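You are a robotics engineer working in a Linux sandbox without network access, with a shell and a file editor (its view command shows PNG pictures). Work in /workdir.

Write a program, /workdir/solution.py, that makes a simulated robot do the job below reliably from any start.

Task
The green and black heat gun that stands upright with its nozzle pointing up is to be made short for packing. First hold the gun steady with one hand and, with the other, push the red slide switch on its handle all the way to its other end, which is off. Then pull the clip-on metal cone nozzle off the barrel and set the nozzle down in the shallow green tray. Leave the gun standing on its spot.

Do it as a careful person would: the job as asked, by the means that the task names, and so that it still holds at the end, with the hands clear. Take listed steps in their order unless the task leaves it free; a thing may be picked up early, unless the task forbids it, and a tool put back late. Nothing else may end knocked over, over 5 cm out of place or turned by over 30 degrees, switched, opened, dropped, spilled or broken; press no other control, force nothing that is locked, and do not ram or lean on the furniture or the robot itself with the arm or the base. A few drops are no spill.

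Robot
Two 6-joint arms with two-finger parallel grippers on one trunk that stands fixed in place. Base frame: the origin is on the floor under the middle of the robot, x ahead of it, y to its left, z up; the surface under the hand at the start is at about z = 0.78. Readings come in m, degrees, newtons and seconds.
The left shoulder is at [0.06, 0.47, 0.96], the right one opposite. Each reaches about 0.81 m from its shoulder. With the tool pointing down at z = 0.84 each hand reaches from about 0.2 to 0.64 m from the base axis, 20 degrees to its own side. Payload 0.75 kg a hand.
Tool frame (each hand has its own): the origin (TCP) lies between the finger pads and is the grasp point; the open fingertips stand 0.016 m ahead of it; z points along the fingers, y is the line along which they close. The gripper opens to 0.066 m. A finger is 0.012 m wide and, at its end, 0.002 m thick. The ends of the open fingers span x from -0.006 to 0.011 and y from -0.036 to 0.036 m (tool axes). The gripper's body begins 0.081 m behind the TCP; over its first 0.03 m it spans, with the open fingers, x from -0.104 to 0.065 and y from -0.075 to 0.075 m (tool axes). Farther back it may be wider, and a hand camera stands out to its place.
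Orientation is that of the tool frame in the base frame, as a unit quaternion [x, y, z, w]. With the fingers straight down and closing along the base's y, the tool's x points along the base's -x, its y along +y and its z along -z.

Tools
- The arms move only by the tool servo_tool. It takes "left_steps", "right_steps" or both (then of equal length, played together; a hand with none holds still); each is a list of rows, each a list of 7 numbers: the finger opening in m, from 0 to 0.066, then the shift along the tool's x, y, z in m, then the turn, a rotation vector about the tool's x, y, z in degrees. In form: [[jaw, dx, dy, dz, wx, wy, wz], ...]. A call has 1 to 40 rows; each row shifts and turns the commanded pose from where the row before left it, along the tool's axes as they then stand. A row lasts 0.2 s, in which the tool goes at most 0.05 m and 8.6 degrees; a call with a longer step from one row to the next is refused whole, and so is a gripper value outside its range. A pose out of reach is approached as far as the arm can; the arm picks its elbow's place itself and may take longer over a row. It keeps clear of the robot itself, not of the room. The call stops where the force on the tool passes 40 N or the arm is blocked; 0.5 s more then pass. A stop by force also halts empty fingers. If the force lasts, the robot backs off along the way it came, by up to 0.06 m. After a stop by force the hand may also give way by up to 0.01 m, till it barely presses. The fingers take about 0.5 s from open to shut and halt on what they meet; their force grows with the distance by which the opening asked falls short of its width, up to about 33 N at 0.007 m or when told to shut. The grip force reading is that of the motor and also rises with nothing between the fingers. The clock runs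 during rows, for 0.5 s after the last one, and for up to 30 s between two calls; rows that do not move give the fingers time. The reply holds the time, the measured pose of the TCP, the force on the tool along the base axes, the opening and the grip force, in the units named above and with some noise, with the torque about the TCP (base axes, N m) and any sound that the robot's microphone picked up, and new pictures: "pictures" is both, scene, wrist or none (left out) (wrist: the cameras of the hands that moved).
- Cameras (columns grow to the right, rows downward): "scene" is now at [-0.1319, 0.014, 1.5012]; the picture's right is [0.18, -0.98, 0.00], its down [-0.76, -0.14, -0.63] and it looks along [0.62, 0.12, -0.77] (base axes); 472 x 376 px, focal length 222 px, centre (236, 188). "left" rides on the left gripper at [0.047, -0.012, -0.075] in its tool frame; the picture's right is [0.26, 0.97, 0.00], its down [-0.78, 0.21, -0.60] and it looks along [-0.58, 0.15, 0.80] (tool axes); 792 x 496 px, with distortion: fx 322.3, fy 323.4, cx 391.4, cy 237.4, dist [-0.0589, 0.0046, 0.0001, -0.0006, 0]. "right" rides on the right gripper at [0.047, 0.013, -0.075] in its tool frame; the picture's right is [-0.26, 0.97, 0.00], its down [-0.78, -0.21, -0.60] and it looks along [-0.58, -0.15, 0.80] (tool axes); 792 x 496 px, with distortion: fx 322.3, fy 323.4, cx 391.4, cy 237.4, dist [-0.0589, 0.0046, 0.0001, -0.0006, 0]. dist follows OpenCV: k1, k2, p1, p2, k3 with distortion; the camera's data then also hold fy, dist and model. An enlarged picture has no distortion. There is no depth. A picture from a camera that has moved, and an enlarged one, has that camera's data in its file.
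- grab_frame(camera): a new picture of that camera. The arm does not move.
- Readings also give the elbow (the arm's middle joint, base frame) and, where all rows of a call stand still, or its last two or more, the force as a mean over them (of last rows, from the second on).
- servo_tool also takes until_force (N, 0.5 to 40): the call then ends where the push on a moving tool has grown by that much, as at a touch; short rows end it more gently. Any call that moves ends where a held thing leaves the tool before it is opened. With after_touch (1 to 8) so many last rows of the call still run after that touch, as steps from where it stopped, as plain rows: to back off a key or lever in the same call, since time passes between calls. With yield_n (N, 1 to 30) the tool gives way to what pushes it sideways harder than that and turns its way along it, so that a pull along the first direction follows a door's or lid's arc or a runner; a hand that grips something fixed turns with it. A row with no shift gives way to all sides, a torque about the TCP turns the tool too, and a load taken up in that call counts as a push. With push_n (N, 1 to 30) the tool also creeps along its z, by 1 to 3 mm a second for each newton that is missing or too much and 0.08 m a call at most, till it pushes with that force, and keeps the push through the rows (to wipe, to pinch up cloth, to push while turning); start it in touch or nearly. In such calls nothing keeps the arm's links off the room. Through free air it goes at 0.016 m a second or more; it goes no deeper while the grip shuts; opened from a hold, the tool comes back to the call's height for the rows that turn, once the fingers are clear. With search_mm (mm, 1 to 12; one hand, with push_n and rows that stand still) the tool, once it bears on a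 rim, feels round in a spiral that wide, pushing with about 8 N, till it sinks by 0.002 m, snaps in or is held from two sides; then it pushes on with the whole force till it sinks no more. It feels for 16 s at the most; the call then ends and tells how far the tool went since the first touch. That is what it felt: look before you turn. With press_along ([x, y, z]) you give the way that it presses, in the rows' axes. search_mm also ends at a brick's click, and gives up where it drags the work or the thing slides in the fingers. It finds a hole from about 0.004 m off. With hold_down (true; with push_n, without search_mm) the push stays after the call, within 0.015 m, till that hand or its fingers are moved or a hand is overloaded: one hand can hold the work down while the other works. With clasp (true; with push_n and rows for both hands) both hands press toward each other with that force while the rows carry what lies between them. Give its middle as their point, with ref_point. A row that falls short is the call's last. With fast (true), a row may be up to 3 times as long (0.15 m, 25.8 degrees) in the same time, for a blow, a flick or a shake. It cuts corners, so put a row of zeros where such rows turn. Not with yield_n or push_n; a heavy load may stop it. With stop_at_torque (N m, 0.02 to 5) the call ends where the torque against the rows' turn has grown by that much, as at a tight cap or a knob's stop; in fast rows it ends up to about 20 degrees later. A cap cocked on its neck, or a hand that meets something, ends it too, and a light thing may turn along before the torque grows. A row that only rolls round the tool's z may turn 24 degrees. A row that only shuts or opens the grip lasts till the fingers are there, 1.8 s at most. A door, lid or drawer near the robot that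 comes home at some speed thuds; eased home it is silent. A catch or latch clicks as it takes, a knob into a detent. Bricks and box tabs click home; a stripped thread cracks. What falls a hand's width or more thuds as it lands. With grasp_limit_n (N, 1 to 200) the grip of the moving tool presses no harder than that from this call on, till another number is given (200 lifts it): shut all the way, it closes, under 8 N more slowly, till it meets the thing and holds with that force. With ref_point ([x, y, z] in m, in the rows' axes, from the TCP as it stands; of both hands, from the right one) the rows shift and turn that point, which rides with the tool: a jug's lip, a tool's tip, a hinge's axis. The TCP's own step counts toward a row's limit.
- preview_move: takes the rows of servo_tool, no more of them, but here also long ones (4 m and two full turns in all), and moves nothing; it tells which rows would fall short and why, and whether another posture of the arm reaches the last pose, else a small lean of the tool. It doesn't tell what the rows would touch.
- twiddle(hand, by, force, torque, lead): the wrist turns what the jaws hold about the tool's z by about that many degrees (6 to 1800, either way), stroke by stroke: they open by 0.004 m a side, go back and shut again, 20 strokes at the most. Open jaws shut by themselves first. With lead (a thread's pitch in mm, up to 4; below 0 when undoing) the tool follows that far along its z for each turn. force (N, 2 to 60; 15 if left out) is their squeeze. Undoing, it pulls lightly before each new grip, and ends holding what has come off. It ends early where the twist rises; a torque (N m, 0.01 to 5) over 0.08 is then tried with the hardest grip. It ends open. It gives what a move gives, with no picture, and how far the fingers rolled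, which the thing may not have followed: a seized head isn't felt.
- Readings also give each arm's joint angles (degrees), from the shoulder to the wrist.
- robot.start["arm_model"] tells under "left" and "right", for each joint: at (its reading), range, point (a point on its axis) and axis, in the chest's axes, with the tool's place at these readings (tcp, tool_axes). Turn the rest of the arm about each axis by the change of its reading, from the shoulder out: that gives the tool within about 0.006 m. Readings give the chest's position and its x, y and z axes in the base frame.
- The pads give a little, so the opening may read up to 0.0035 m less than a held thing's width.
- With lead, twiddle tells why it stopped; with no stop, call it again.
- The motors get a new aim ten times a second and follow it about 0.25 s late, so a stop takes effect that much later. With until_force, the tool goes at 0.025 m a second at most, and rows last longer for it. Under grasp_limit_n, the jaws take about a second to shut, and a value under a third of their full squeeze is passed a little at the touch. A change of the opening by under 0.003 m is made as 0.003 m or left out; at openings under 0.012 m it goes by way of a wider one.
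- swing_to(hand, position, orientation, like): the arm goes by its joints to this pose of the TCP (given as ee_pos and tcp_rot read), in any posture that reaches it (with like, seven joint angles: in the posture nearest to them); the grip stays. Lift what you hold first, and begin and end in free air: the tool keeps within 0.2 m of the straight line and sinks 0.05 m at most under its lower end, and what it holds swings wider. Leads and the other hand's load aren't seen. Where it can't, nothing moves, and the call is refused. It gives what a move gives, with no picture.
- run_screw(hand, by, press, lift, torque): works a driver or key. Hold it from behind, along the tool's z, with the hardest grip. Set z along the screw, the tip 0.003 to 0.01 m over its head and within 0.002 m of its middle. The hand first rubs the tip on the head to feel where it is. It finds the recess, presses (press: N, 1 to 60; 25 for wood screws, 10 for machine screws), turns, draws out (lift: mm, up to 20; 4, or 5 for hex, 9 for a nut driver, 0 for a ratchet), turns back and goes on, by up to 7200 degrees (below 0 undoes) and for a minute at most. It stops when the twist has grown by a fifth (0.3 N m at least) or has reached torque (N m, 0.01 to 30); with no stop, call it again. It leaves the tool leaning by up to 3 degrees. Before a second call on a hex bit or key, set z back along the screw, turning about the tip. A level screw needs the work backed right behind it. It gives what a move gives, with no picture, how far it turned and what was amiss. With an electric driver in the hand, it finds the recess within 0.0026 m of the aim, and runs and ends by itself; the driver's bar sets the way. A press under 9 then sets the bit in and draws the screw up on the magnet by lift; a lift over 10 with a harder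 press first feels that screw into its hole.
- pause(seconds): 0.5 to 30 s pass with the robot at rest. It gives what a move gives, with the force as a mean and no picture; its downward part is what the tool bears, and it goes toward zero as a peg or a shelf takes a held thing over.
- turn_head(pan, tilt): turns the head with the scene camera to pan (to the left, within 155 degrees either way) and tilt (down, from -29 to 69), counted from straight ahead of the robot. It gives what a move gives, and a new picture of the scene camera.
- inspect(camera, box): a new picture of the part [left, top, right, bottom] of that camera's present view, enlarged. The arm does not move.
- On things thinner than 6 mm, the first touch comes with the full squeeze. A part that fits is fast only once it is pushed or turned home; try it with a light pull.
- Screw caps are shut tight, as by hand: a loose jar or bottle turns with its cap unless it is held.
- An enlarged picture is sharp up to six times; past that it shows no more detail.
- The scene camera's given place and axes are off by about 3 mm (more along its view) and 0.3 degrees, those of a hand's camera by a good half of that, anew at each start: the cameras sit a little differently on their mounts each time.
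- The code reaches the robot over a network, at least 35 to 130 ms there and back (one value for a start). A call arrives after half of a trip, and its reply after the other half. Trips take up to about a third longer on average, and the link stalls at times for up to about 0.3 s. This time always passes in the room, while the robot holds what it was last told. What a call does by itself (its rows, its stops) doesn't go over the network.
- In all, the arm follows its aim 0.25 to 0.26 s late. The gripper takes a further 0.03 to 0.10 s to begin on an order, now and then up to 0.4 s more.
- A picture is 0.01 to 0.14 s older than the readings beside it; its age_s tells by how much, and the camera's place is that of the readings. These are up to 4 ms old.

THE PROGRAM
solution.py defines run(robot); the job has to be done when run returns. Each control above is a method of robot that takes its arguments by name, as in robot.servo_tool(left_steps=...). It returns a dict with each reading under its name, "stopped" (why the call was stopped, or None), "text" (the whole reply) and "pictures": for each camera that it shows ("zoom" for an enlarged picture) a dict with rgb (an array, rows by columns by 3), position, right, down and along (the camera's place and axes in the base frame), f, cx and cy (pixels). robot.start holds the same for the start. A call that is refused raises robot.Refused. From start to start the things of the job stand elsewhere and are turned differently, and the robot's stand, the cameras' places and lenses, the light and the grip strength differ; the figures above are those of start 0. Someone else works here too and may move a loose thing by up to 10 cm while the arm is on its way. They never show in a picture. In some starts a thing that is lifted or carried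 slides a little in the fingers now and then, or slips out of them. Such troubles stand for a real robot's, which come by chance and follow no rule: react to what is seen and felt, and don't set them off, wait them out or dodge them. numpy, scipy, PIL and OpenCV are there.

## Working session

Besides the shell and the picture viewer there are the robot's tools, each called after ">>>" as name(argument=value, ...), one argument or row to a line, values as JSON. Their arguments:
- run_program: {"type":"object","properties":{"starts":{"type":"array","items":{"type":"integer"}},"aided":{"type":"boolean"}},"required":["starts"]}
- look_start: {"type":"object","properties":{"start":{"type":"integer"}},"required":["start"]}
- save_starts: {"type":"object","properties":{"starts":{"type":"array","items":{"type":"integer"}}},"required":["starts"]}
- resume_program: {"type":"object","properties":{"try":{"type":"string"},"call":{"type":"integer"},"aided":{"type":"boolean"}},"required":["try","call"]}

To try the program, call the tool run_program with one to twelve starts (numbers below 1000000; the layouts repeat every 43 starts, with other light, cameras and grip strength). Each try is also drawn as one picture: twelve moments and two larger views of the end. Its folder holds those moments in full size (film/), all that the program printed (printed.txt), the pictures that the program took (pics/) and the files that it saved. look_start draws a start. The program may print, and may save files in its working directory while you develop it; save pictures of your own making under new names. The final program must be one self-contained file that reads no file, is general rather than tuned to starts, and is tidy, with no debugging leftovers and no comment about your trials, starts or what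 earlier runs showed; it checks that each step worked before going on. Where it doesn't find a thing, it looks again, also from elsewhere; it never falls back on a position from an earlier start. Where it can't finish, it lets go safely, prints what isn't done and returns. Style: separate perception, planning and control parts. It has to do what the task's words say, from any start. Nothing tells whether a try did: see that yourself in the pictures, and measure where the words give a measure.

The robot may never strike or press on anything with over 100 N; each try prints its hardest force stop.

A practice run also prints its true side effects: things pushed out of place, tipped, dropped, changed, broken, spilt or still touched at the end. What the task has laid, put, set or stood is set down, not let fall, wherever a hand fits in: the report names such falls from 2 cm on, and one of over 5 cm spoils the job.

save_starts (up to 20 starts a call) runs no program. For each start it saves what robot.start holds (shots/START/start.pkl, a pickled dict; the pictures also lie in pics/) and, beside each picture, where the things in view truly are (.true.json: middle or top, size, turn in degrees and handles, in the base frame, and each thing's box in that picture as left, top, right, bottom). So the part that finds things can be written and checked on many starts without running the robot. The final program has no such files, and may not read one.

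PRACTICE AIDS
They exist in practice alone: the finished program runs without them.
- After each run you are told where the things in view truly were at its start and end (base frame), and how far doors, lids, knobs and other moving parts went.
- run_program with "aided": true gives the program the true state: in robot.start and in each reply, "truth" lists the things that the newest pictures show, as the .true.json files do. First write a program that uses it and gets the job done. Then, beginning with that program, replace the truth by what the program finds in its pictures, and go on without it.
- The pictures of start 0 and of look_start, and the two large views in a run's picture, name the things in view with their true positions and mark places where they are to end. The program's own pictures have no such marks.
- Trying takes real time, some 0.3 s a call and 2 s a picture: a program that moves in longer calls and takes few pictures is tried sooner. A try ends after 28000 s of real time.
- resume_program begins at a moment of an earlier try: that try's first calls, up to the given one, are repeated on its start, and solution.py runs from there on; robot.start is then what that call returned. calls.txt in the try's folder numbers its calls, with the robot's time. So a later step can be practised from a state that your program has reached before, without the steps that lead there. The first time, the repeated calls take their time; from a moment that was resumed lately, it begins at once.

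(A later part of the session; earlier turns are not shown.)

```bash
cd /workdir && cat parts/40_plan.py parts/50_arm.py
```

```text
# ----------------------------------------------------------------------------------------------
# Planning. Every option has a cost: about 1 for each thing that is tight, infinite if unsafe.
# ----------------------------------------------------------------------------------------------

OPEN = 0.066
STANDOFF = 0.1
PULL_LIFT = 0.05
HOVER = 0.07
PARK = np.radians([0, -25, 85, 0, 105, 0])
OTHER = {'left': 'right', 'right': 'left'}


class World:
    """What was last seen on the bench, and the tool poses at which something has gone wrong."""

    def __init__(self, bench, gun, tray, clutter, failures):
        self.bench, self.gun, self.tray, self.clutter, self.failures = bench, gun, tray, clutter, failures

    def things(self):
        return self.clutter + tray_walls(self.tray)

    def room(self):
        shelf = upright_box([self.bench.far - 0.02, -2, BENCH + 0.47], [2, 2, 2])
        return Solid([upright_box([-1, -2, 0], [2, 2, BENCH]), shelf] + self.things())

    def with_gun_at(self, gun):
        return World(self.bench, gun, self.tray, self.clutter, self.failures)

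    def doubt(self, T):
        """The cost of trying again much what has failed before."""
        return sum(np.exp(-np.sum((T - other)[:3, :3] ** 2) / 0.5 - np.sum((T - other)[:3, 3] ** 2) / 0.05 ** 2)
                   for other in self.failures)


def tightness(value, least, ample):
    return np.inf if value < least else 2 * (max(ample - value, 0) / (ample - least)) ** 2


def postures_through(kin, poses):
    """The best unbroken series of postures through the poses, and its cost."""
    margin, best = np.radians(10), (np.inf, None)
    for first in kin.solutions(poses[0], margin):
        series = [first]
        for T in poses[1:]:
            q = kin.nearest(T, series[-1], margin)
            if q is None or np.abs(q - series[-1]).max() > np.radians(45):
                break
            series.append(q)
        else:
            angles = np.degrees(series)
            cost = (tightness(np.abs(angles[:, 4]).min(), 17, 32) + 1.5 * tightness(angles[:, 2].min(), 47, 80)
                    + tightness(np.min(175 - np.abs(angles[:, [3, 5]])), 10, 30) + 0.3 * (angles[0, 3] / 120) ** 2)
            best = min(best, (cost, series), key=lambda option: option[0])
    return best


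class Stance:
    """A way for one arm to work on a thing. The grip is the tool's pose in the thing's frame;
    the postures lead from there back to where the approach begins."""

    def __init__(self, kin, grip, poses, opening, cost):
        self.kin, self.grip, self.opening, self.T = kin, grip, opening, poses[0]
        strain, self.postures = postures_through(kin, poses)
        self.cost = cost + strain

    def balls(self):
        return [arm_balls(self.kin, q, self.opening) for q in self.postures]

    def sweep(self):
        return np.vstack([part for parts in self.balls for part in parts])

    def add_clearance(self, room, gun, low=False):
        """Adds the cost of what is near. Low work brings the fingers down to the bench."""
        fingers, body = (np.vstack(part) for part in zip(*self.balls))
        self.cost += tightness(gun.gap(body), 0.012, 0.03)
        if low:
            self.cost += (tightness(room.gap(body), 0.008, 0.025) + tightness(gun.gap(fingers), 0.004, 0.03)
                          + tightness(Solid(room.boxes[1:]).gap(fingers), 0.001, 0.02))
        else:
            self.cost += tightness(room.gap(self.sweep()), 0.018, 0.04)


def cheapest(stances, count):
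    return sorted((s for s in stances if s.cost < np.inf), key=lambda s: s.cost)[:count]


def clear_ones(stances, world, count, low=False):
    for stance in stances:
        stance.cost += world.doubt(stance.T)
    room, gun, stances = world.room(), gun_solid(world.gun), cheapest(stances, 5 * count)
    for stance in stances:
        stance.add_clearance(room, gun, low)
    return cheapest(stances, count)


def approach_poses(T):
    return [backed(T, distance) for distance in np.linspace(0, STANDOFF, 4)]


def headings_from(kin, point, widest):
    return heading(point - kin.shoulder) + np.radians(np.arange(-widest, widest + 1, 15))


def barrel_holds(kin, world, also_at=()):
    """Ways to hold the gun round its barrel, where it stands and at these further places.
    The forearm's roll is soft, so a hold is the steadier the less a vertical force twists it."""
    stances = []
    for azimuth, pitch, roll in itertools.product(headings_from(kin, world.gun[:3, 3], 60), (-10, 0, 12, 24), (0, np.pi)):
        R = tool_axes(azimuth, np.radians(pitch), roll)
        grip = inv(world.gun) @ pose(world.gun[:3, 3] + 0.175 * UP - R @ [FINGER_TIP[0], 0, -0.004], R)
        cost = 0.3 * ((pitch - 6) / 18) ** 2
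        for place in also_at:
            cost += sum(s.cost for s in clear_ones([Stance(kin, grip, approach_poses(place @ grip), OPEN, 0)],
                                                   world.with_gun_at(place), 1)) or np.inf
        stance = Stance(kin, grip, approach_poses(world.gun @ grip), OPEN, cost)
        if stance.cost < np.inf:
            stance.cost += (kin.jacobian(stance.postures[0])[2, 3] / 0.13) ** 2
            stances.append(stance)
    return clear_ones(stances, world, 24)


@functools.lru_cache(maxsize=1)
def push_grips():
    """Poses in the gun's frame at which the shut fingertips just touch the back of the switch. The cost
    grows as a touch that is a little off gets glancing, or as the hand comes near the gun."""
    switch = pose(SWITCH_ON, np.column_stack([SLIDE, np.cross(SLIDE_NORMAL, SLIDE), SLIDE_NORMAL]))
    normals = unit([(1, a, b) for a in np.linspace(-2, 2, 33) for b in np.linspace(-2, 2, 33)])
    extent = (apply(inv(switch), switch_part(0)[0]) @ -normals.T).max(axis=0)
    asides = np.outer(np.arange(-6, 7), [0, 0.001, 0])
    errors = np.array([(0, 0, 0), (0, 0.003, 0), (0, -0.003, 0), (0, 0, 0.0025)])
    tip = np.vstack(finger_pieces(0.0)[::3]) - FINGER_TIP
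    gun, fingers, grips = Solid(gun_solid(np.eye(4)).boxes[:-1]), finger_balls(0.0), []
    for angles in itertools.product(range(0, 360, 15), range(15, 80, 10), range(0, 360, 20)):
        R = tool_axes(*np.radians(angles))
        corners = tip @ R.T @ switch[:3, :3]
        offsets = asides + [0, 0, -0.0035 - corners[:, 2].min()]
        if offsets[0, 2] > 0.0037:
            continue
        touch = -(extent + (corners @ normals.T).max(axis=0) + (offsets[:, None] + errors) @ normals.T) / normals[:, 0]
        square = normals[touch.argmax(axis=2), 0]
        best = np.argmax(square.min(axis=1) + square.mean(axis=1) - 5 * np.abs(asides[:, 1]))
        grip = pose(apply(switch, offsets[best] + [touch[best, 0].max(), 0, 0]) - R @ FINGER_TIP, R)
        end = shifted(grip, SWITCH_TRAVEL * SLIDE)
        cost = (2 * tightness(square[best].min(), 0.7, 1.0) + tightness(gun.gap(placed(end, HAND_BALLS)), 0.014, 0.035)
                + tightness(gun.gap(placed(end, fingers[fingers[:, 2] < -0.01])), 0.004, 0.012))
        if cost < np.inf:
            grips.append((grip, cost))
    return grips


def switch_pushes(kin, world):
    stances = []
    for grip, cost in push_grips():
        T = world.gun @ grip
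        poses = [world.gun @ shifted(grip, SWITCH_TRAVEL * SLIDE)] + approach_poses(T)[1:]
        stances.append(Stance(kin, grip, poses, 0.0, cost))
    return clear_ones(stances, world, 50)


def nozzle_pulls(kin, world):
    """Ways to pull the nozzle by its collar. A steep hand can later set it down more upright."""
    pinch, stances = np.array([FINGER_TIP[0], 0, 0.0065]), []
    lower_edge = np.array([(np.interp(-z, -FINGER[:, 0], FINGER[:, 2]), 0, z) for z in (0.016, -0.012)]) - pinch
    for azimuth, pitch in itertools.product(headings_from(kin, world.gun[:3, 3], 60), range(0, 41, 8)):
        R = tool_axes(azimuth, np.radians(pitch), 0)
        height = max(CAGE_TOP + 0.003 - (lower_edge @ R[2]).min(), NOZZLE_FOOT + COLLAR[2])
        T = pose(world.gun[:3, 3] + height * UP - R @ pinch, R)
        poses = [shifted(T, PULL_LIFT * UP)] + approach_poses(T)
        stances.append(Stance(kin, inv(world.gun) @ T, poses, OPEN, 0.6 * ((40 - pitch) / 30) ** 2))
    return clear_ones(stances, world, 24)


def nozzle_picks(kin, world, nozzle):
    """Ways to take a loose nozzle by its collar with the fingertips just clear of what it rests on."""
    floor, collar = nozzle_part(nozzle)[0][:, 2].min(), apply(nozzle, COLLAR)
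    tips, stances = np.vstack(finger_pieces(OPEN)[::3]), []
    for spin, swing in itertools.product(np.radians(np.arange(0, 360, 15)), repeat=2):
        R = nozzle[:3, :3] @ rot([0, 0, spin]) @ rot([0, swing, 0])
        if R[2, 2] > -0.7 or abs(R[2, 1]) > 0.3:
            continue
        T = pose(collar - FINGER_TIP[0] * R[:, 0], R)
        back = max(0, (floor + 0.002 - apply(T, tips)[:, 2].min()) / -R[2, 2])
        T = backed(T, back)
        axis = R.T @ nozzle[:3, 2]
        lean = np.degrees(np.arctan2(axis[0], -axis[2]))
        cost = tightness(-back, -0.013, -0.004) + tilt_cost(lean - np.clip(lean, -50, 35))
        stances.append(Stance(kin, inv(nozzle) @ T, approach_poses(T), OPEN, cost))
    return clear_ones(stances, world, 30, low=True)


def tilt_cost(degrees):
    return (degrees / 22) ** 2


def nozzle_layings(kin, world, nozzle, spots):
    """Ways to stand the nozzle, held at this pose in the tool's frame, at one of the spots (point, cost).
    It may come down tilted, for it swivels upright between the fingers as it is pressed down."""
    tips, collar, stances = np.vstack(finger_pieces(COLLAR_WIDTH)[::3]), apply(nozzle, COLLAR), []
    for point, cost in spots:
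        for azimuth, pitch, roll in itertools.product(headings_from(kin, point, 75), range(40, 91, 5), (0, np.pi)):
            R = tool_axes(azimuth, np.radians(pitch), roll)
            T = pose(point - R @ collar + max(COLLAR[2], ((collar - tips) @ R[2]).max()) * UP, R)
            stances.append(Stance(kin, T, [shifted(T, up * UP) for up in (0, HOVER / 2, HOVER)],
                                  COLLAR_WIDTH, cost + tilt_cost(tilt_of(T @ nozzle))))
    return clear_ones(stances, world, 150, low=True)


def tray_spots(world):
    return [(apply(world.tray, [x, y, TRAY_FLOOR]), 0.6 * np.hypot(x / 0.12, y / 0.085))
            for x in (-0.05, 0, 0.05) for y in (-0.025, 0, 0.025)]


def bench_spots(world):
    """Free spots on the bench, those in the middle between the arms first."""
    things = Solid(world.things() + gun_solid(world.gun).boxes)
    points = [np.array([x, y, BENCH]) for x in np.linspace(world.bench.near + 0.07, world.bench.far - 0.07, 3)
              for y in np.arange(-0.3, 0.31, 0.06)]
    return [(point, 10 * abs(point[1])) for point in points if things.gap(np.array([[*point, 0.05]])) > 0
            and not in_tray(world.tray, point)]


def in_tray(tray, point):
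    return bool(np.all(np.abs(apply(inv(tray), point)[:2]) < TRAY_HALF - 0.01))


def best_beside(stances, balls):
    """The cost and the best of the stances while the other arm stands at these balls."""
    best = (np.inf, None)
    for stance in stances:
        if stance.cost < best[0]:
            cost = stance.cost + tightness(ball_gap(stance.sweep(), balls), 0.022, 0.05)
            best = min(best, (cost, stance), key=lambda option: option[0])
    return best


def plan_hold(kins, world, tasks):
    """The cost, the arm and the hold that best let the other arm do the first task. The later tasks
    count too, but can have another hold."""
    regrip, options = 1.5, []
    for name, kin in kins.items():
        ways = [task(kins[OTHER[name]], world) for task in tasks]
        for hold in barrel_holds(kin, world):
            costs = [best_beside(stances, np.vstack(hold.balls[0]))[0] + (carry_cost(kins[OTHER[name]], world)
                     if task is nozzle_pulls else 0) for task, stances in zip(tasks, ways)]
            options.append((name, hold, np.array(costs)))
    if not options:
        return np.inf, None, None
    anew = regrip + np.min([hold.cost + costs for _, hold, costs in options], axis=0)
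    return min(((hold.cost + costs[0] + np.minimum(costs, anew)[1:].sum(), name, hold) for name, hold, costs in options),
               key=lambda option: option[0])


def carry_cost(kin, world):
    return tightness(-np.linalg.norm(world.tray[:2, 3] - kin.shoulder[:2]), -0.7, -0.55)


def nearer_places(kins, world):
    """Free places near the gun's own at which both arms reach it better, the best first."""
    x, y, yaw = *world.gun[:2, 3], heading(world.gun[:, 0])
    outline = np.array([(0, 0, 0.02, 0.043), (0.06, 0, 0.03, 0.025), (0.11, 0, 0.02, 0.025),
                        (0.155, -0.024, 0.02, 0.016), (0.155, 0.024, 0.02, 0.016)])
    things, options = Solid(world.things()), []
    nearest = min(things.gap(placed(world.gun, outline)), 0.015)
    for dx, dy, turn in itertools.product(np.arange(-3, 4) * 0.025, np.arange(-9, 10) * 0.02, np.radians([-25, 0, 25])):
        place = standing(x + dx, y + dy, yaw + turn)
        feet = placed(place, outline)
        reach = max(np.linalg.norm(place[:2, 3] - kin.shoulder[:2]) for kin in kins.values())
        if (np.hypot(dx, dy) > 0.02 and np.min(feet[:, 0] - feet[:, 3]) > world.bench.near + 0.005
                and np.max(feet[:, 0] + feet[:, 3]) < world.bench.far - 0.005 and things.gap(feet) > 0.015
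                and min(things.gap(placed(T, outline)) for T in line(world.gun, place, 0.02, 8)) >= nearest):
            options.append((np.hypot(dx, dy) + 0.05 * abs(turn) + 4 * max(reach - 0.72, 0), place))
    return [place for _, place in sorted(options, key=lambda option: option[0])]


def plan_shift(kins, world, place):
    """The cost, the arm and the hold with which to move the gun to a place."""
    return min(((hold.cost, name, hold) for name, kin in kins.items() for hold in barrel_holds(kin, world, [place])),
               key=lambda option: option[0], default=(np.inf, None, None))


def plan_nearer(kins, world, tasks):
    """The cost of the tasks after a move of the gun, and the place to move it to."""
    best, tried = (np.inf, None), []
    for place in nearer_places(kins, world):
        if all(np.abs(place - other).max() > 0.035 for other in tried):
            tried.append(place)
            cost = plan_hold(kins, world.with_gun_at(place), tasks)[0] + 0.5 * plan_shift(kins, world, place)[0]
            best = min(best, (cost, place), key=lambda option: option[0])
            if best[0] < 3.5 + 0.5 * len(tried) or len(tried) == 15:
                break
    return best


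def plan_route(kin, start, goal, opening, world, other, load):
    """Postures that lead from start to goal by straight joint moves, clear of the room, the gun
    and the other arm's balls. The load is given as balls in the tool's frame."""
    room, gun = world.room(), gun_solid(world.gun)

    def gaps(q):
        balls = np.vstack([*arm_balls(kin, q, opening), placed(kin.forward(q)[0], load)])
        return np.array([room.gap(balls), gun.gap(balls), ball_gap(balls, other)])

    wanted = np.minimum([0.045, 0.04, 0.05], np.minimum(gaps(start), gaps(goal)) - 0.004)

    def free(q):
        return kin.forward(q)[0][0, 3] > 0.12 and np.all(gaps(q) > wanted)

    def clear(a, b):
        count = 3 + int(np.abs((b - a) * [1, 1, 1, 0.4, 0.4, 0.2]).max() / np.radians(2))
        return all(free(q) for q in random.permutation(np.linspace(a, b, count)[1:-1]))

    random = np.random.default_rng(0)
    if clear(start, goal):
        return short_swings(kin, start, goal)
    nodes = np.array([start, goal] + [q for q in via_postures(kin, start, goal, random) if free(q)])
    lengths = cdist(*[nodes * [1, 1, 1, 0.5, 0.5, 0.3]] * 2) + 0.5
    checked = set()
    for _ in range(1500):
        before = dijkstra(lengths, indices=1, return_predecessors=True)[1]
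        if before[0] < 0:
            break
        route = [0]
        while route[-1] != 1:
            route.append(before[route[-1]])
        for a, b in zip(route, route[1:]):
            if (a, b) not in checked and not clear(nodes[a], nodes[b]):
                lengths[a, b] = lengths[b, a] = 0
                break
            checked.add((a, b))
        else:
            return [q for a, b in zip(route, route[1:]) for q in short_swings(kin, nodes[a], nodes[b])]
    raise Trouble('there is no free way for the arm')


def via_postures(kin, start, goal, random):
    """Postures to go by: drawn back from either end, folded up as when parked, or in between."""
    vias = [kin.nearest(shifted(backed(kin.forward(q)[0], back), up * UP), q, np.radians(5)) for q in (start, goal)
            for back, up in ((0.06, 0.02), (0, 0.08), (0.06, 0.1), (0.12, 0.06), (0.04, 0.2), (0.12, 0.2))]
    for along in np.linspace(0, 1, 120):
        q = start + along * (goal - start)
        q[1:3] += random.uniform() * (PARK[1:3] - q[1:3])
        vias.append(q + np.radians([15, 10, 15, 20, 20, 10]) * random.normal(size=6))
    low, high = kin.limits.T + np.radians([[8], [-8]])
    return [q for q in vias if q is not None and np.all((q > low) & (q < high)) and q[2] > 0.8 and abs(q[4]) > 0.15]


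def short_swings(kin, a, b):
    """Splits a joint move until the tool stays near a straight line in each piece."""
    postures = np.linspace(a, b, 9)
    path = np.array([kin.forward(q)[0][:3, 3] for q in postures])
    if np.abs(path - np.linspace(path[0], path[-1], 9)).max() < 0.09 and path[:, 2].min() > path[[0, -1], 2].min() - 0.025:
        return [b]
    middle = max(postures[3:6], key=lambda q: abs(q[4]))
    return short_swings(kin, a, middle) + short_swings(kin, middle, b)


# ----------------------------------------------------------------------------------------------
# Control
# ----------------------------------------------------------------------------------------------

class Arm:
    """Moves one arm. Friction lets each soft joint rest anywhere in a band round its aim, so the
    aims sent lead the wanted path by the edge of that band, and by the give under a wanted force."""
    STIFFNESS = np.degrees([2.8, 3.7, 6.5, 0.28, 2.3, 0.28])
    FULL_SQUEEZE = 200

    def __init__(self, robot, name):
        self.robot, self.name = robot, name
        self.kin = Kinematics(robot.start['arm_model'][name], np.array(robot.start['chest position']))
        self.read(robot.start)
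        self.jaw, self.squeeze = OPEN, self.FULL_SQUEEZE
        self.aim, self.bias = self.T.copy(), np.zeros(6)

    def read(self, reply):
        self.reply = reply
        self.T = pose(reply[self.name + '_ee_pos'], Rotation.from_quat(reply[self.name + '_tcp_rot']).as_matrix())
        self.q = self.kin.from_reading(reply[self.name + '_joint angles'])
        self.width = reply[self.name + '_grip_width']

    def heard(self, sound):
        return sound in str(self.reply.get('heard'))

    def balls(self):
        return np.vstack(arm_balls(self.kin, self.q, self.width))

    def joints(self, T, like=None):
        q = self.kin.nearest(T, self.q if like is None else like)
        if q is None:
            raise Trouble(f'the {self.name} arm cannot reach a pose')
        return q

    def band(self, q):
        """Reading minus aim for each joint while it turns forward and while it turns back."""
        T, _, wrist = self.kin.forward(q)
        near, far = (np.linalg.norm((p - self.kin.shoulder)[:2]) for p in (wrist, T[:3, 3]))
        forward = np.radians([-0.16, 1.3 * (near - 0.27), 0.02, -0.2, -0.03, -0.2])
        back = np.radians([0.16, 2.8 * near + 1.8 * far, 0.82, 0.2, 0.38, 0.2])
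        return forward + self.bias, back + self.bias

    def lag(self):
        here, aimed = self.kin.nearest(self.T, self.q), self.kin.nearest(self.aim, self.q)
        return np.mean(self.band(self.q), axis=0) if here is None or aimed is None else here - aimed

    def learn_bias(self):
        lag = self.lag()
        self.bias = np.clip(self.bias + lag - np.clip(lag, *self.band(self.q)), -np.radians(3), np.radians(3))

    def give(self, q, force):
        """How far the aims must lead the joints for the tool to exert a force."""
        return np.asarray(force) @ self.kin.jacobian(q) / self.STIFFNESS

    def force_along(self, way):
        """The force, per newton along a way, whose sudden release lets the tool spring straight along it."""
        force = np.linalg.solve(self.kin.jacobian(self.q) @ self.give(self.q, np.eye(3)).T, way)
        return force / (force @ way)

    def aims_along(self, poses, force=(0, 0, 0)):
        """Aims that carry the tool through these poses against a load."""
        q, lag, aims = self.joints(self.T), self.lag(), []
        give = self.give(q, force)
        for T in poses:
            target = self.joints(T, q)
            forward, back = self.band(target)
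            turning = np.clip((target - q) / np.radians(0.05), -1, 1)
            edge = np.where(turning > 0, forward, back)
            lag = np.clip(lag + np.abs(turning) * (edge - lag), forward, back)
            if not aims:
                aims.append(self.kin.forward(q - lag + give)[0])
            q = target
            aims.append(self.kin.forward(q - lag + give)[0])
        return aims

    def rows(self, aims):
        """Rows of servo_tool that lead through these aims."""
        rows = []
        for goal in aims:
            for T in line(self.aim, goal, 0.045, 8.0):
                step = inv(self.aim) @ T
                rows.append([self.jaw, *step[:3, 3].tolist(), *np.degrees(rotvec(step[:3, :3])).tolist()])
                self.aim = T
        return rows

    def send(self, aims, **options):
        """Runs through the aims and tells whether no call was stopped."""
        for first in range(0, len(aims), 18):
            self.read(self.robot.servo_tool(**{self.name + '_steps': self.rows(aims[first:first + 18])}, **options))
            if self.reply['stopped']:
                self.aim, self.bias = self.T.copy(), np.zeros(6)
                return False
        return True

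    def move(self, T, step=0.015):
        """Goes in a straight line through free air."""
        if not self.send(self.aims_along(line(self.T, T, step, 5.0))):
            raise Trouble(f'the {self.name} arm was stopped: {self.reply["stopped"]}')
        self.learn_bias()

    def miss(self, T):
        return np.linalg.norm(self.T[:3, 3] - T[:3, 3])

    def settle(self, T, tolerance, step=0.01):
        """Goes to a pose and corrects until the reading is close to it."""
        for _ in range(4):
            self.move(T, step)
            if self.miss(T) < tolerance:
                break

    def lower_to_touch(self, most):
        """Goes down in short steps until the tool no longer follows. Tells whether it touched."""
        start, stalls = self.T, 0
        while stalls < 3 and start[2, 3] - self.T[2, 3] < most:
            height = self.T[2, 3]
            self.move(shifted(start, (height - start[2, 3] - 0.004) * UP))
            stalls = stalls + 1 if height - self.T[2, 3] < 0.0013 else 0
        self.bias = np.zeros(6)
        return stalls == 3

    def press(self, force, at=None, rows=2):
        """Keeps the tool at a pose, by default where it is, exerting a force."""
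        q = self.joints(self.T if at is None else at)
        return self.send([self.kin.forward(q - np.mean(self.band(q), axis=0) + self.give(q, force))[0]] * rows)

    def swing(self, q, halvings=4):
        """Goes to a posture by the joints, in shorter pieces if the robot finds no way."""
        self.bias = np.zeros(6)
        aim = q - np.mean(self.band(q), axis=0)
        T = self.kin.forward(aim)[0]
        try:
            self.read(self.robot.swing_to(hand=self.name, position=T[:3, 3].tolist(), like=self.kin.to_reading(aim),
                                          orientation=Rotation.from_matrix(T[:3, :3]).as_quat().tolist()))
        except self.robot.Refused:
            if not halvings:
                raise
            self.swing((self.q + q) / 2, halvings - 1)
            self.swing(q, halvings - 1)
            return
        self.aim = self.T.copy() if self.reply['stopped'] else T
        if self.reply['stopped']:
            raise Trouble(f'the {self.name} arm was stopped: {self.reply["stopped"]}')

    def grip(self, opening, squeeze=FULL_SQUEEZE):
        if (opening, squeeze) != (self.jaw, self.squeeze):
            options = {} if squeeze == self.squeeze else {'grasp_limit_n': squeeze}
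            self.jaw, self.squeeze = opening, squeeze
            self.send([self.aim] * 3, **options)
```

```bash
cd /workdir && cat parts/60_job.py
```

```text
class Job:
    """The steps of the task, each checked and tried again from a fresh look if it fails."""
    ATTEMPTS = 7
    HOLD_DOWN = 10.0

    def __init__(self, robot):
        self.robot = robot
        self.arms = {name: Arm(robot, name) for name in ('left', 'right')}
        self.kins = {name: arm.kin for name, arm in self.arms.items()}
        self.world = self.scene = None
        self.finger_fits = {name: [(np.zeros(3), 25 ** 4)] for name in self.arms}
        self.holder = self.hold_pose = self.held_gun = None
        self.carrier = self.carried = None
        self.exits = {}
        self.failures, self.trying = [], None
        self.spot, self.touched = None, False
        self.slid, self.switch_force = 0.0, np.inf
        self.nozzle_on = self.seated = True
        self.set_down = False

    # Looking

    def gun_shape(self, switch=True):
        return gun_shape(self.slid if switch else None, self.seated)

    def masked(self, picture):
        view = View(picture)
        for arm in self.arms.values():
            view.add_cover(arm.balls() + [0, 0, 0, 0.012])
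        return view

    def look(self):
        self.scene = self.masked(self.robot.grab_frame(camera='scene')['pictures']['scene'])
        return self.scene

    def zoom(self, point, radius):
        """An enlarged scene picture of what lies within a radius of a point."""
        size = self.scene.size
        half = self.scene.focal[0] * radius / np.linalg.norm(point - self.scene.T[:3, 3]) * size / size[1]
        middle = np.clip(self.scene.pixels(point), half, size - half)
        box = np.r_[middle - half, middle + half].astype(int).tolist()
        return self.masked(self.robot.inspect(camera='scene', box=box)['pictures']['zoom'])

    def see_gun(self, place, widest):
        return fit_gun(self.zoom(apply(place, 0.12 * UP), 0.21), self.gun_shape(), place, widest)

    def survey(self):
        """Finds the bench, the gun, the tray and what else stands there."""
        for pan, tilt in ((-4, 52), (-25, 48), (20, 48), (0, 38)):
            view = self.scene = self.masked(self.robot.turn_head(pan=pan, tilt=tilt)['pictures']['scene'])
            bench = Bench(view)
            fits = (self.see_gun(pose(point), 180) for point in gun_candidates(view, bench)) if bench.found else ()
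            gun = next((fit.place for fit in fits if fit.good()), None)
            if gun is not None:
                view.hide(gun_solid(gun).corners(0.006))
                tray = find_tray(view)
                if tray is not None:
                    self.note_gun(gun)
                    self.world = World(bench, gun, tray, find_clutter(view, bench), self.failures)
                    return
        raise Trouble('the standing gun and the tray were not found')

    def note_gun(self, gun):
        """Keeps track of the gun's spot, which goes along when someone else moves the gun."""
        if self.spot is None:
            self.spot = gun
        elif not self.touched and distance_between(gun, self.world.gun) > 0.025:
            self.spot = gun @ inv(self.world.gun) @ self.spot
        self.touched = False

    def nozzle_is_on_gun(self):
        gun = self.world.gun
        view = self.zoom(apply(gun @ NOZZLE_SEAT, 0.02 * UP), 0.1)
        fit = search_pose(view, SEATED_NOZZLE, gun, apply(gun @ NOZZLE_SEAT, COLLAR), [0.05] * 3 + [0.002, 0.002, 0.01], 30)
        return fit.good(0.45)

    def find_nozzle(self):
        """The pose of the nozzle where it rests in the tray or on the bench."""
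        world = self.world
        strip = [np.array([(world.bench.near + world.bench.far) / 2, y, BENCH]) for y in np.arange(-0.6, 0.8, 0.32)]
        for middle in [world.tray[:3, 3]] + sorted(strip, key=lambda point: abs(point[1] - world.gun[1, 3])):
            view = self.zoom(middle, 0.17)
            view.hide(Solid(gun_solid(world.gun).boxes + world.things()).corners(0.006))
            for point in nozzle_candidates(view, world.bench):
                fit = fit_loose_nozzle(self.zoom(point, 0.1), point, BENCH + TRAY_FLOOR * in_tray(world.tray, point))
                if fit.good(0.4):
                    return fit.place
        raise Trouble('the nozzle is not in sight')

    def see_carried(self):
        """Updates how the nozzle sits in the fingers and returns its tilt in degrees."""
        arm = self.carrier
        fit = fit_held_nozzle(self.hand_view(arm), arm.T, self.carried)
        if fit.good():
            self.carried = inv(arm.T) @ fit.place
        return tilt_of(arm.T @ self.carried)

    def hand_picture(self, arm):
        return self.robot.grab_frame(camera=arm.name)['pictures'][arm.name]

    def calibrate(self, arm):
        if arm.width > OPEN - 0.002:
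            self.finger_fits[arm.name].append(fit_fingers(self.hand_picture(arm), arm.T, arm.width))

    def hand_view(self, arm, gun=None):
        """A picture of a hand's camera with the robot masked. The gun's pose as this arm has it
        tells best where the other hand is while that one holds the gun."""
        view = View(self.hand_picture(arm))
        shifts, weights = zip(*self.finger_fits[arm.name])
        view.T = shifted(view.T, -arm.T[:3, :3] @ np.average(shifts, axis=0, weights=weights))
        view.hide(finger_pieces(arm.width, 0.001), arm.T)
        other = self.arms[OTHER[arm.name]]
        change = gun @ inv(other.T @ self.held_gun) if other is self.holder and gun is not None else np.eye(4)
        view.add_cover(placed(change, other.balls() + [0, 0, 0, 0.004]))
        return view

    def track(self, arm, view, shape, prior, first=False):
        """A thing's pose in the frame of this arm's readings, which is some millimetres and degrees off."""
        pivot = arm.T[:3, 3]
        fits = [] if first else [refine_pose(view, shape, prior, pivot, [0.02] * 3 + [0.004] * 3)]
        if first or fits[0].share < 0.42:
            fits.append(search_pose(view, shape, prior, pivot, [0.05] * 3 + [0.012] * 3, 75 if first else 30))
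        fit = fits[0] if fits[0].good() and fits[0].share > fits[-1].share - 0.06 else fits[-1]
        if not fit.good():
            raise Trouble(f'the {arm.name} camera does not show the work where it should be')
        return fit.place

    # Moving

    def travel(self, arm, posture):
        other = self.arms[OTHER[arm.name]].balls()
        load = placed(self.carried, NOZZLE_BALLS) if arm is self.carrier else NOZZLE_BALLS[:0]
        for q in plan_route(arm.kin, arm.q, posture, arm.width, self.world, other, load):
            arm.swing(q)

    def approach(self, arm, stance, shape, place, short=(0, 0, 0), leeway=(1, 1, 1)):
        """Brings a hand to its grip on a thing, or short of it, guided by its camera. The leeway
        widens the tolerance along the tool's axes. Returns the thing's pose as this arm has it."""
        grip, self.trying = shifted(stance.grip, short), stance.T
        arm.grip(OPEN)
        self.calibrate(arm)
        self.travel(arm, stance.postures[-1])
        self.calibrate(arm)
        arm.grip(stance.opening)
        self.exits[arm.name] = [backed(place @ grip, STANDOFF)]
        for back, tolerance in ((STANDOFF, 0.004), (0.06, 0.003), (0.035, 0.0015), (0.018, 0.0015), (0, 0.001), (0, 0.001), (0, 0.001)):
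            arm.settle(backed(place @ grip, back), tolerance)
            view = self.hand_view(arm, place)
            place = self.track(arm, view, shape, place, back == STANDOFF)
            self.exits[arm.name] = [backed(place @ grip, STANDOFF)]
            miss = np.linalg.norm((inv(place @ grip) @ arm.T)[:3, 3] / leeway)
            if miss < 0.0015:
                break
        if miss > 0.005:
            raise Trouble(f'the {arm.name} hand does not get to its grip')
        return place

    def withdraw(self, arm):
        """Takes a hand back out of close work."""
        for T in self.exits.pop(arm.name, []):
            arm.move(T, 0.01)

    def let_go(self, arm):
        if arm.name in self.exits:
            if arm is self.holder:
                self.hold_down(0)
            arm.press(0 * UP)
            if arm.width > 0.004:
                arm.grip(OPEN)
            if arm is self.holder:
                self.exits[arm.name] = [backed(arm.T, STANDOFF)]
            self.withdraw(arm)
        if arm is self.holder:
            self.holder = None

    def park(self, arm):
        if np.abs(arm.q - PARK).max() > np.radians(5):
            if self.world is None:
                arm.swing(PARK)
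            else:
                self.travel(arm, PARK)

    def clear_hands(self):
        """Lets go of everything but a nozzle that is being carried, and parks both arms."""
        arms = sorted(self.arms.values(), key=lambda arm: arm is self.holder)
        if self.carrier and self.carrier.width < 0.006:
            self.carrier = None
        for arm in arms:
            if arm is self.carrier:
                self.withdraw(arm)
            else:
                self.let_go(arm)
            self.park(arm)

    # Holding and moving the gun

    def grasp_gun(self, name, stance, push):
        arm = self.arms[name]
        gun = self.approach(arm, stance, self.gun_shape(), self.world.gun, leeway=(4, 1.3, 2.5))
        arm.grip(0.0)
        if abs(arm.width - BARREL_WIDTH) > 0.006:
            raise Trouble('the barrel is not between the fingers')
        self.held_gun = inv(arm.T) @ self.track(arm, self.hand_view(arm), self.gun_shape(), gun)
        self.holder, self.hold_pose = arm, arm.T
        self.hold_down(push)
        fit = self.see_gun(self.world.gun, 15)
        if fit.good():
            self.note_gun(fit.place)
            self.world.gun = fit.place
        self.touched = True

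    def hold_down(self, force):
        self.holder.press(-force * UP, self.hold_pose)

    def shift_gun(self, place):
        """Lifts the gun just clear of the bench and stands it at another place."""
        cost, name, stance = plan_shift(self.kins, self.world, place)
        if cost == np.inf:
            raise Trouble('the gun cannot be moved')
        self.grasp_gun(name, stance, 0)
        arm, lift = self.holder, 0.014 * UP
        start, goal = arm.T, place @ inv(self.world.gun) @ arm.T
        try:
            arm.settle(shifted(start, lift), 0.003, 0.004)
            for T in line(start, goal, 0.035, 10):
                arm.settle(shifted(T, lift), 0.006, 0.006)
        finally:
            arm.lower_to_touch(0.04)
            self.hold_pose = arm.T
        self.clear_hands()
        self.survey()

    def steady_gun(self, tasks):
        """Holds the gun down so that the other hand, which is returned, can do the first task."""
        if self.holder and self.plan_work(tasks[0])[0] < 4:
            return self.arms[OTHER[self.holder.name]]
        self.clear_hands()
        cost, name, stance = plan_hold(self.kins, self.world, tasks)
        if cost > 10:
            nearer_cost, place = plan_nearer(self.kins, self.world, tasks)
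            if nearer_cost < cost - 2:
                self.shift_gun(place)
                cost, name, stance = plan_hold(self.kins, self.world, tasks)
        if cost == np.inf:
            raise Trouble('the gun is out of reach of one arm')
        self.grasp_gun(name, stance, self.HOLD_DOWN)
        return self.arms[OTHER[name]]

    def plan_work(self, task):
        kin = self.kins[OTHER[self.holder.name]]
        cost, stance = best_beside(task(kin, self.world), self.holder.balls())
        return cost + (carry_cost(kin, self.world) if task is nozzle_pulls else 0), stance

    def begin_work(self, tasks):
        arm = self.steady_gun(tasks)
        cost, stance = self.plan_work(tasks[0])
        if cost == np.inf:
            raise Trouble('there is no room for the second hand')
        return arm, stance

    # The switch

    def switch_off(self):
        arm, stance = self.begin_work([switch_pushes, nozzle_pulls])
        gun = self.approach(arm, stance, self.gun_shape(), self.world.gun, (self.slid - 0.005) * SLIDE)
        for extra in (6, 10, 14):
            gun, stalled = self.push(arm, stance.grip, gun, extra)
            arm.settle(shifted(arm.T, -0.006 * gun[:3, :3] @ SLIDE), 0.003)
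            arm.move(backed(gun @ stance.grip, STANDOFF), 0.01)
            view = self.hand_view(arm, gun)
            gun = self.track(arm, view, self.gun_shape(False), gun)
            slid = switch_position(view, gun)
            self.slid = float(np.clip(stalled if slid is None else slid, 0, SWITCH_TRAVEL))
            if self.slid > SWITCH_TRAVEL - 0.004:
                self.slid = SWITCH_TRAVEL
                del self.exits[arm.name]
                return
            for back in (0.04, 0.015, 0):
                arm.settle(backed(gun @ shifted(stance.grip, (self.slid - 0.005) * SLIDE), back), 0.001)
                gun = self.track(arm, self.hand_view(arm, gun), self.gun_shape(False), gun)
        raise Trouble('the switch does not go to its end')

    def push(self, arm, grip, gun, extra):
        """Pushes the switch, harder each time that it stalls, until it stays at its end. Once it has
        clicked, the force stays within so many newtons of what that took.
        Returns the gun's pose and how far the fingertips got along the slide."""
        def progress():
            return (apply(inv(gun) @ arm.T, FINGER_TIP) - apply(grip, FINGER_TIP)) @ SLIDE

        first, force, got, at_end = gun, 0.0, progress(), 0
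        way = 0.75 * arm.force_along(gun[:3, :3] @ SLIDE) - 0.25 * gun[:3, 0]
        while force <= min(self.switch_force + extra, 20 + extra) and at_end < 2:
            goal = gun @ shifted(grip, (got + 0.004) * SLIDE)
            free = arm.send(arm.aims_along([goal] * 2, force * way))
            if arm.heard('click') and self.switch_force == np.inf:
                self.switch_force = force + 2
            view = self.hand_view(arm, gun)
            gun = self.track(arm, view, self.gun_shape(False), gun)
            before, got = got, progress()
            if not free or got > SWITCH_TRAVEL + 0.006 or np.linalg.norm((gun - first) @ [*SWITCH_ON, 1]) > 0.015:
                break
            if got - before < 0.0012:
                force += 2.0
                at_end += max(got, switch_position(view, gun) or 0) > SWITCH_TRAVEL - 0.0025
        return gun, got

    # The nozzle

    def pull_nozzle(self):
        """Pulls the nozzle off and takes it clear of the gun."""
        arm, stance = self.begin_work([nozzle_pulls])
        gun = self.approach(arm, stance, SEATED_NOZZLE, self.world.gun)
        arm.grip(0.0)
        self.seated = False
        if abs(arm.width - COLLAR_WIDTH) > 0.004:
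            raise Trouble("the nozzle's collar is not between the fingers")
        start, popped = arm.T, False
        for force in np.arange(10, 37, 2):
            if force % 4 == 2:
                self.hold_down(force)
            free = arm.press(force * UP, start, 4)
            popped = arm.heard('pop')
            if popped or not free or arm.T[2, 3] - start[2, 3] > 0.015:
                break
        risen = arm.T[2, 3] - start[2, 3] > 0.015
        arm.press(0 * UP)
        self.hold_down(self.HOLD_DOWN / 2)
        self.exits[arm.name] = [backed(arm.T, STANDOFF)]
        if popped or (risen and abs(arm.width - COLLAR_WIDTH) < 0.004):
            self.nozzle_on = False
        if self.nozzle_on or arm.width < 0.006:
            self.let_go(arm)
            return
        self.carrier, self.carried = arm, inv(start) @ gun @ NOZZLE_SEAT
        up = shifted(start, max(PULL_LIFT - 0.01, arm.T[2, 3] - start[2, 3]) * UP)
        self.exits[arm.name] = [up, shifted(up, -STANDOFF * unit(up[:3, 2] * [1, 1, 0]))]
        self.withdraw(arm)

    def pick_nozzle(self, nozzle):
        """Takes up a nozzle that has dropped."""
        cost, arm, stance = min(((s.cost + carry_cost(arm.kin, self.world), arm, s) for arm in self.arms.values()
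                                 for s in nozzle_picks(arm.kin, self.world, nozzle)),
                                key=lambda option: option[0], default=(np.inf, None, None))
        if cost == np.inf:
            raise Trouble('the dropped nozzle is out of reach')
        nozzle = self.approach(arm, stance, NOZZLE, nozzle)
        arm.grip(0.0)
        if arm.width < 0.02:
            raise Trouble('the dropped nozzle is not between the fingers')
        self.carrier, self.carried, self.set_down = arm, inv(arm.T) @ nozzle, False
        self.exits[arm.name] = [shifted(arm.T, HOVER * UP)]
        self.withdraw(arm)

    def plan_laying(self, spots):
        arm = self.carrier
        return best_beside(nozzle_layings(arm.kin, self.world, self.carried, spots), self.arms[OTHER[arm.name]].balls())

    def lay_nozzle(self):
        """Stands the nozzle in the tray or, if this arm cannot, on the bench for the other one."""
        arm = self.carrier
        self.see_carried()
        cost, stance = self.plan_laying(tray_spots(self.world))
        if self.holder and cost > 5:
            other = self.holder
            self.let_go(other)
            self.park(other)
            cost, stance = self.plan_laying(tray_spots(self.world))
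        if cost == np.inf:
            cost, stance = self.plan_laying(bench_spots(self.world))
        if cost == np.inf:
            raise Trouble('there is no place for the nozzle in reach')
        self.trying, planned = stance.T, tilt_of(stance.T @ self.carried)
        self.travel(arm, stance.postures[-1])
        view = self.look()
        view.hide(gun_solid(self.world.gun).corners(0.01))
        if tray_has_moved(view, self.world.tray):
            raise Trouble('the tray has been moved')
        if self.see_carried() > max(planned + 10, 30):
            return
        self.exits[arm.name] = [shifted(stance.T, HOVER * UP)]
        arm.settle(shifted(stance.T, 0.04 * UP), 0.004)
        if not arm.lower_to_touch(0.075):
            raise Trouble('the nozzle does not come to rest')
        self.stand_up()
        self.carrier, self.set_down = None, True
        arm.press(0 * UP)
        arm.grip(OPEN)
        self.exits[arm.name] = [shifted(arm.T, HOVER * UP)]
        self.clear_hands()

    def stand_up(self):
        """Draws the hand along with the nozzle's rim on the ground until the nozzle has swivelled upright."""
        arm = self.carrier
        for _ in range(6):
            if self.see_carried() < 24:
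                return
            arm.grip(0.0, 6)
            lean = unit((arm.T @ self.carried)[:3, 2] * [1, 1, 0])
            arm.send(arm.aims_along(line(arm.T, shifted(arm.T, -0.006 * lean - 0.002 * UP), 0.003, 5), -4 * UP))

    def nozzle_to_tray(self):
        for _ in range(2 * self.ATTEMPTS):
            if self.carrier:
                self.lay_nozzle()
            elif self.nozzle_on:
                self.pull_nozzle()
            else:
                self.clear_hands()
                self.survey()
                self.nozzle_on = not self.set_down and self.nozzle_is_on_gun()
                if not self.nozzle_on:
                    nozzle = self.find_nozzle()
                    if self.set_down and in_tray(self.world.tray, nozzle[:3, 3]) and tilt_of(nozzle) < 20:
                        return
                    self.pick_nozzle(nozzle)
        raise Trouble('the nozzle does not stay standing in the tray')

    def return_gun(self):
        """Stands the gun back on its spot if it has left it."""
        self.survey()
        for tolerance in (0.022, 0.015, 0.025):
            if distance_between(self.world.gun, self.spot) < tolerance:
                return
            self.shift_gun(self.spot)
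        if distance_between(self.world.gun, self.spot) > 0.025:
            raise Trouble('the gun does not come to rest on its spot')

    # The whole task

    def attempt(self, step):
        """Runs a step until it succeeds. Returns the last trouble if it never does."""
        trouble = None
        for _ in range(self.ATTEMPTS):
            try:
                if trouble or self.world is None:
                    self.clear_hands()
                    self.survey()
                step()
                return None
            except (Trouble, self.robot.Refused) as error:
                trouble = error
                if self.trying is not None:
                    self.failures.append(self.trying)
                    self.trying = None
        return trouble

    def finish(self):
        if self.carrier:
            self.lay_nozzle()
        self.clear_hands()


def run(robot):
    job = Job(robot)
    trouble = job.attempt(job.switch_off)
    if trouble:
        print(f'Not done: the switch is not off and the nozzle was left on ({trouble}).')
    else:
        trouble = job.attempt(job.nozzle_to_tray)
        if trouble:
            print(f'Not done: the nozzle is not in the tray ({trouble}).')
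    for step, undone in ((job.finish, 'the hands are not parked'), (job.return_gun, 'the gun is not on its spot')):
        trouble = job.attempt(step)
        if trouble:
            print(f'Not done: {undone} ({trouble}).')
```

```bash
cd /workdir && cat exp/dbg.py lg2.sh lg.sh dev.sh build.sh res.sh; ls runs | tail -5
```

```text
# ---- development logging only ----
import pickle, traceback, time as _time
from PIL import Image
np.set_printoptions(precision=4, suppress=True, linewidth=200)
LOG=open('log.txt','w'); ST={'n':0,'truth':{}, 'clock':0,'views':[]}
def log(*a): print('%5.1f'%ST['clock'],*a,file=LOG,flush=True)
def tstr():
    tr=ST['truth']; g=tr.get('standing heat gun',{}); n=tr.get('clip-on cone nozzle',{})
    return f"g{g.get('centre')} y{g.get('yaw')} t{g.get('tilt')} sw{tr.get('standing heat gun switch',{}).get('now')} n{n.get('centre')} t{n.get('tilt')}" if tr else ''
class Spy:
    def __init__(s,r): s.r=r; s.start=r.start; s.Refused=r.Refused; s.n=0
    def __getattr__(s,k):
        f=getattr(s.r,k)
        def g(**kw):
            try: r=f(**kw)
            except s.Refused as e: k!='swing_to' and log('REFUSED',k,e); raise
            s.n+=1; ST['clock']=r.get('clock',ST['clock']); ST['call']=s.n
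            for th in r.get('truth',[]): ST['truth'][th['name']+('T' if 'top' in th else '')]=th
            if r.get('stopped') or r.get('heard'): log('  !',s.n,k,r.get('stopped'),r.get('heard'))
            odd=[l for l in r['text'].split('\n') if 'short' in l or 'out of reach' in l]
            if odd: log('  ?',s.n,k,odd)
            return r
        return g
def overlay(view,shape,place,txt,k=1):
    im=(255*(np.clip(view.rgb,0,255)/255.)**0.7).astype(np.uint8); im[view.cover<9]=im[view.cover<9]*[1,0.75,0.75]
    if shape is not None:
        for u in view.pixels(apply(place,shape.outline(view,place,3)[0])): cv2.circle(im,(int(round(u[0])),int(round(u[1]))),0 if k==1 else 1,(255,255,0),-1)
    ST['n']+=1; cv2.putText(im,f"{ST['n']} {txt}",(4,22),0,0.7,(0,255,255),2); Image.fromarray(im).save(f"ov{ST['n']:03d}.jpg",quality=88); return ST['n']
def wrap(cls,name,after=None,before=None):
    f=getattr(cls,name)
    def g(self,*a,**k):
        if before: before(self,*a,**k)
        r=f(self,*a,**k)
        if after: after(self,r,*a,**k)
        return r
    setattr(cls,name,g)
def desc(s,frame):
    R=(frame@s.grip)[:3,:3]; az=heading(R[:,2]); p=np.arcsin(-R[2,2]); R0=tool_axes(az,p,0); roll=np.arctan2(R[:,0]@R0[:,1],R[:,0]@R0[:,0])
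    return '%.1f(az%.0f p%.0f r%.0f) q%s'%(s.cost,np.degrees(az),np.degrees(p),np.degrees(roll),np.round(np.degrees(s.postures[0])).astype(int))
FITS=[]
_rp,_sp=refine_pose,search_pose
def refine_pose(*a,**k):
    f=_rp(*a,**k); FITS.append(f); return f
_track=Job.track
def track(self,arm,view,shape,prior,first=False):
    FITS.clear()
    try: p=_track(self,arm,view,shape,prior,first); f=[f for f in FITS if f.place is p][0]
    except Trouble as e: err=e; p=None; f=max(FITS,key=lambda f:f.share,default=Fit(prior,0,0))
    d=f.place@inv(prior); n=overlay(view,shape,f.place,'%s %.2f %d'%(arm.name,f.share,f.support))
    ST['views'].append(dict(n=n,call=ST['call'],T=view.T,hand=arm.T,width=arm.width,prior=prior,place=f.place,first=first,name=arm.name,slid=self.slid,on=self.nozzle_on,noz=shape is NOZZLE))
    log('  ov',n,arm.name[0],'%.2f'%f.share,f.support,len(FITS),np.round(1000*(apply(d,arm.T[:3,3])-arm.T[:3,3]),1),np.round(np.degrees(rotvec(d[:3,:3])),1),'F',np.round(arm.reply[arm.name+'_contact_force']),tstr() if ST.get('pushing') else '')
    if p is None: raise err
    return p
Job.track=track
_fg=fit_gun
def fit_gun(view,shape,place,widest):
    f=_fg(view,shape,place,widest); n=overlay(view,shape,f.place,'scene %.2f %d'%(f.share,f.support))
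    log('  scene ov',n,'%.2f'%f.share,f.support,f.place[:2,3],'yaw %.1f'%(np.degrees(heading(f.place[:,0]))+90),tstr()); return f
_fl=fit_loose_nozzle
def fit_loose_nozzle(view,point,floor):
    f=_fl(view,point,floor); n=overlay(view,NOZZLE,f.place,'nozzle %.2f %d'%(f.share,f.support))
    log('  nozzle ov',n,'%.2f'%f.share,f.support,apply(f.place,0.03*UP),f.place[:3,2],tstr()); return f
_sw=switch_position
def switch_position(view,gun):
    s=_sw(view,gun); log('  switch seen',s and round(s,4),tstr()); return s
for nm in ('survey','clear_hands','shift_gun','switch_off','pull_nozzle','pick_nozzle','lay_nozzle','find_nozzle','return_gun'):
    wrap(Job,nm,before=lambda s,*a,nm=nm:log(nm,'call',ST.get('call')))
wrap(Job,'approach',before=lambda s,arm,st,sh,pl,*a:log('approach',arm.name,desc(st,pl)),after=lambda s,r,arm,st,*a:log('  arrived call',ST['call'],tstr()))
wrap(Job,'push',before=lambda s,*a:ST.update(pushing=1),after=lambda s,r,*a:(ST.update(pushing=0),log('  pushed %.4f'%r[1])))
wrap(Job,'plan_laying',after=lambda s,r,sp:log('  laying %.1f'%r[0],desc(r[1],np.eye(4)) if r[1] else '',r[1] and apply(inv(s.world.tray),r[1].T[:3,3])))
_fh=fit_held_nozzle
def fit_held_nozzle(view,tool,held):
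    f=_fh(view,tool,held); n=overlay(view,NOZZLE,f.place,'held %.2f %d'%(f.share,f.support)); h=inv(tool)@f.place
    log('  held ov',n,'%.2f'%f.share,f.support,'tilt %.0f'%tilt_of(f.place),np.round(1000*apply(h,COLLAR),1),'z %.4f'%tool[2,3],tstr()); return f
wrap(Job,'nozzle_is_on_gun',after=lambda s,r:log('  on gun',r,[('%.2f'%f.share,f.support) for f in FITS[-3:]]))
_ff=fit_fingers
def fit_fingers(*a):
    r=_ff(*a); log('  fingers',np.round(r[0]*1000,1),round(r[1]**.25)); return r
def plain(job):
    d={k:v for k,v in job.__dict__.items() if k not in('robot','arms','kins','scene','world','holder','carrier')}
    w=job.world
    return dict(d=d,holder=job.holder and job.holder.name,carrier=job.carrier and job.carrier.name,world=w and (w.bench.__dict__,w.gun,w.tray,w.clutter),
        arms={n:(a.jaw,a.aim,a.bias) for n,a in job.arms.items()})
def restore(robot,s):
    job=Job(robot); job.__dict__.update(s['d'])
    job.holder=job.arms.get(s['holder']); job.carrier=job.arms.get(s['carrier'])
    for n,a in job.arms.items(): a.jaw,a.aim,a.bias=s['arms'][n]
    b=Bench.__new__(Bench); b.__dict__.update(s['world'][0]); job.world=World(b,*s['world'][1:],job.failures); job.look(); return job
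STATES={}
def checkpoint(job,*a):
    STATES[ST.get('call')]=pickle.dumps(plain(job)); pickle.dump(STATES,open('states.pkl','wb'))
for nm in ('switch_off','pull_nozzle','pick_nozzle','lay_nozzle','find_nozzle','return_gun'): wrap(Job,nm,before=checkpoint)
wrap(Arm,'grip',after=lambda s,r,o,*a:log('  grip',s.name,o,s.width,s.reply[s.name+'_grip_force'],tstr()))
wrap(Arm,'press',after=lambda s,r,f,*a:log('  press',s.name,np.round(f),'z %.4f'%s.T[2,3],np.round(s.reply.get(s.name+'_mean force',s.reply[s.name+'_contact_force'])),s.width,tstr()))
wrap(Arm,'swing',after=lambda s,r,q,h=4:h==4 and log('  swing',s.name,np.round(np.degrees(q)).astype(int),'off',np.round(np.degrees(s.q-q),1)))
wrap(Arm,'lower_to_touch',after=lambda s,r,m:log('  touched',r,s.T[:3,3],s.width,tstr()))
_aa=Arm.aims_along
def aims_along(self,poses,force=(0,0,0)):
    if np.any(force): log('  force %.0f'%np.linalg.norm(force))
    return _aa(self,poses,force)
Arm.aims_along=aims_along
_ti=Trouble.__init__
def tinit(self,*a): _ti(self,*a); log('TROUBLE',*a,tstr()); print('trouble:',*a)
Trouble.__init__=tinit
_run=run
def run(robot):
    t0=_time.process_time()
    try: (globals().get('experiment') or _run)(Spy(robot))
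    finally: log('end cpu %.0f'%(_time.process_time()-t0),tstr()); pickle.dump(ST['views'],open('views.pkl','wb'))
#!/bin/bash
# shorter log: no good hand-camera lines, no force lines
cd /workdir; ./lg.sh "$@" | grep -v ' ov [0-9]* [lr] .[4-9]' | grep -v ' force [0-9]*$' | grep -v 'clear_hands' | grep -v 'grip [a-z]* .066' | sed 's/servo_tool None//'
#!/bin/bash
# compact log: lg.sh run [from [to]]
sed -e 's/\[ */[/g; s/  */ /g; s/\. / /g; s/\.\]/]/g; s/, / /g; s/\([^0-9]\)0\.\([0-9]\)/\1.\2/g' runs/$1/log.txt | grep -v ' swing ' | awk -v a=${2:-0} -v b=${3:-9999} '{t=$1+0} t>=a && t<=b' | cut -c1-${W:-170}
#!/bin/bash
cd /workdir; ./build.sh parts/*.py exp/dbg.py "$@"
#!/bin/bash
# usage: build.sh files... -> solution.py
cd /workdir; cat "$@" > solution.py; python3 -m py_compile solution.py
#!/bin/bash
# res.sh RUN CALL experiment.py : dev build that restores the job's state at a checkpoint (STATE) and runs experiment(robot)
cd /workdir; python3 - "$1" "$2" <<'P' > /tmp/state.py
import sys,pickle,base64,zlib
s=pickle.load(open(f'runs/{sys.argv[1]}/states.pkl','rb'))[int(sys.argv[2])]
print('import base64,zlib\nSTATE=pickle.loads(zlib.decompress(base64.b64decode(%r)))'%base64.b64encode(zlib.compress(s)).decode())
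P
./dev.sh /tmp/state.py $3
024_start4
024_start5
025_start12
025_start21
025_start5
```

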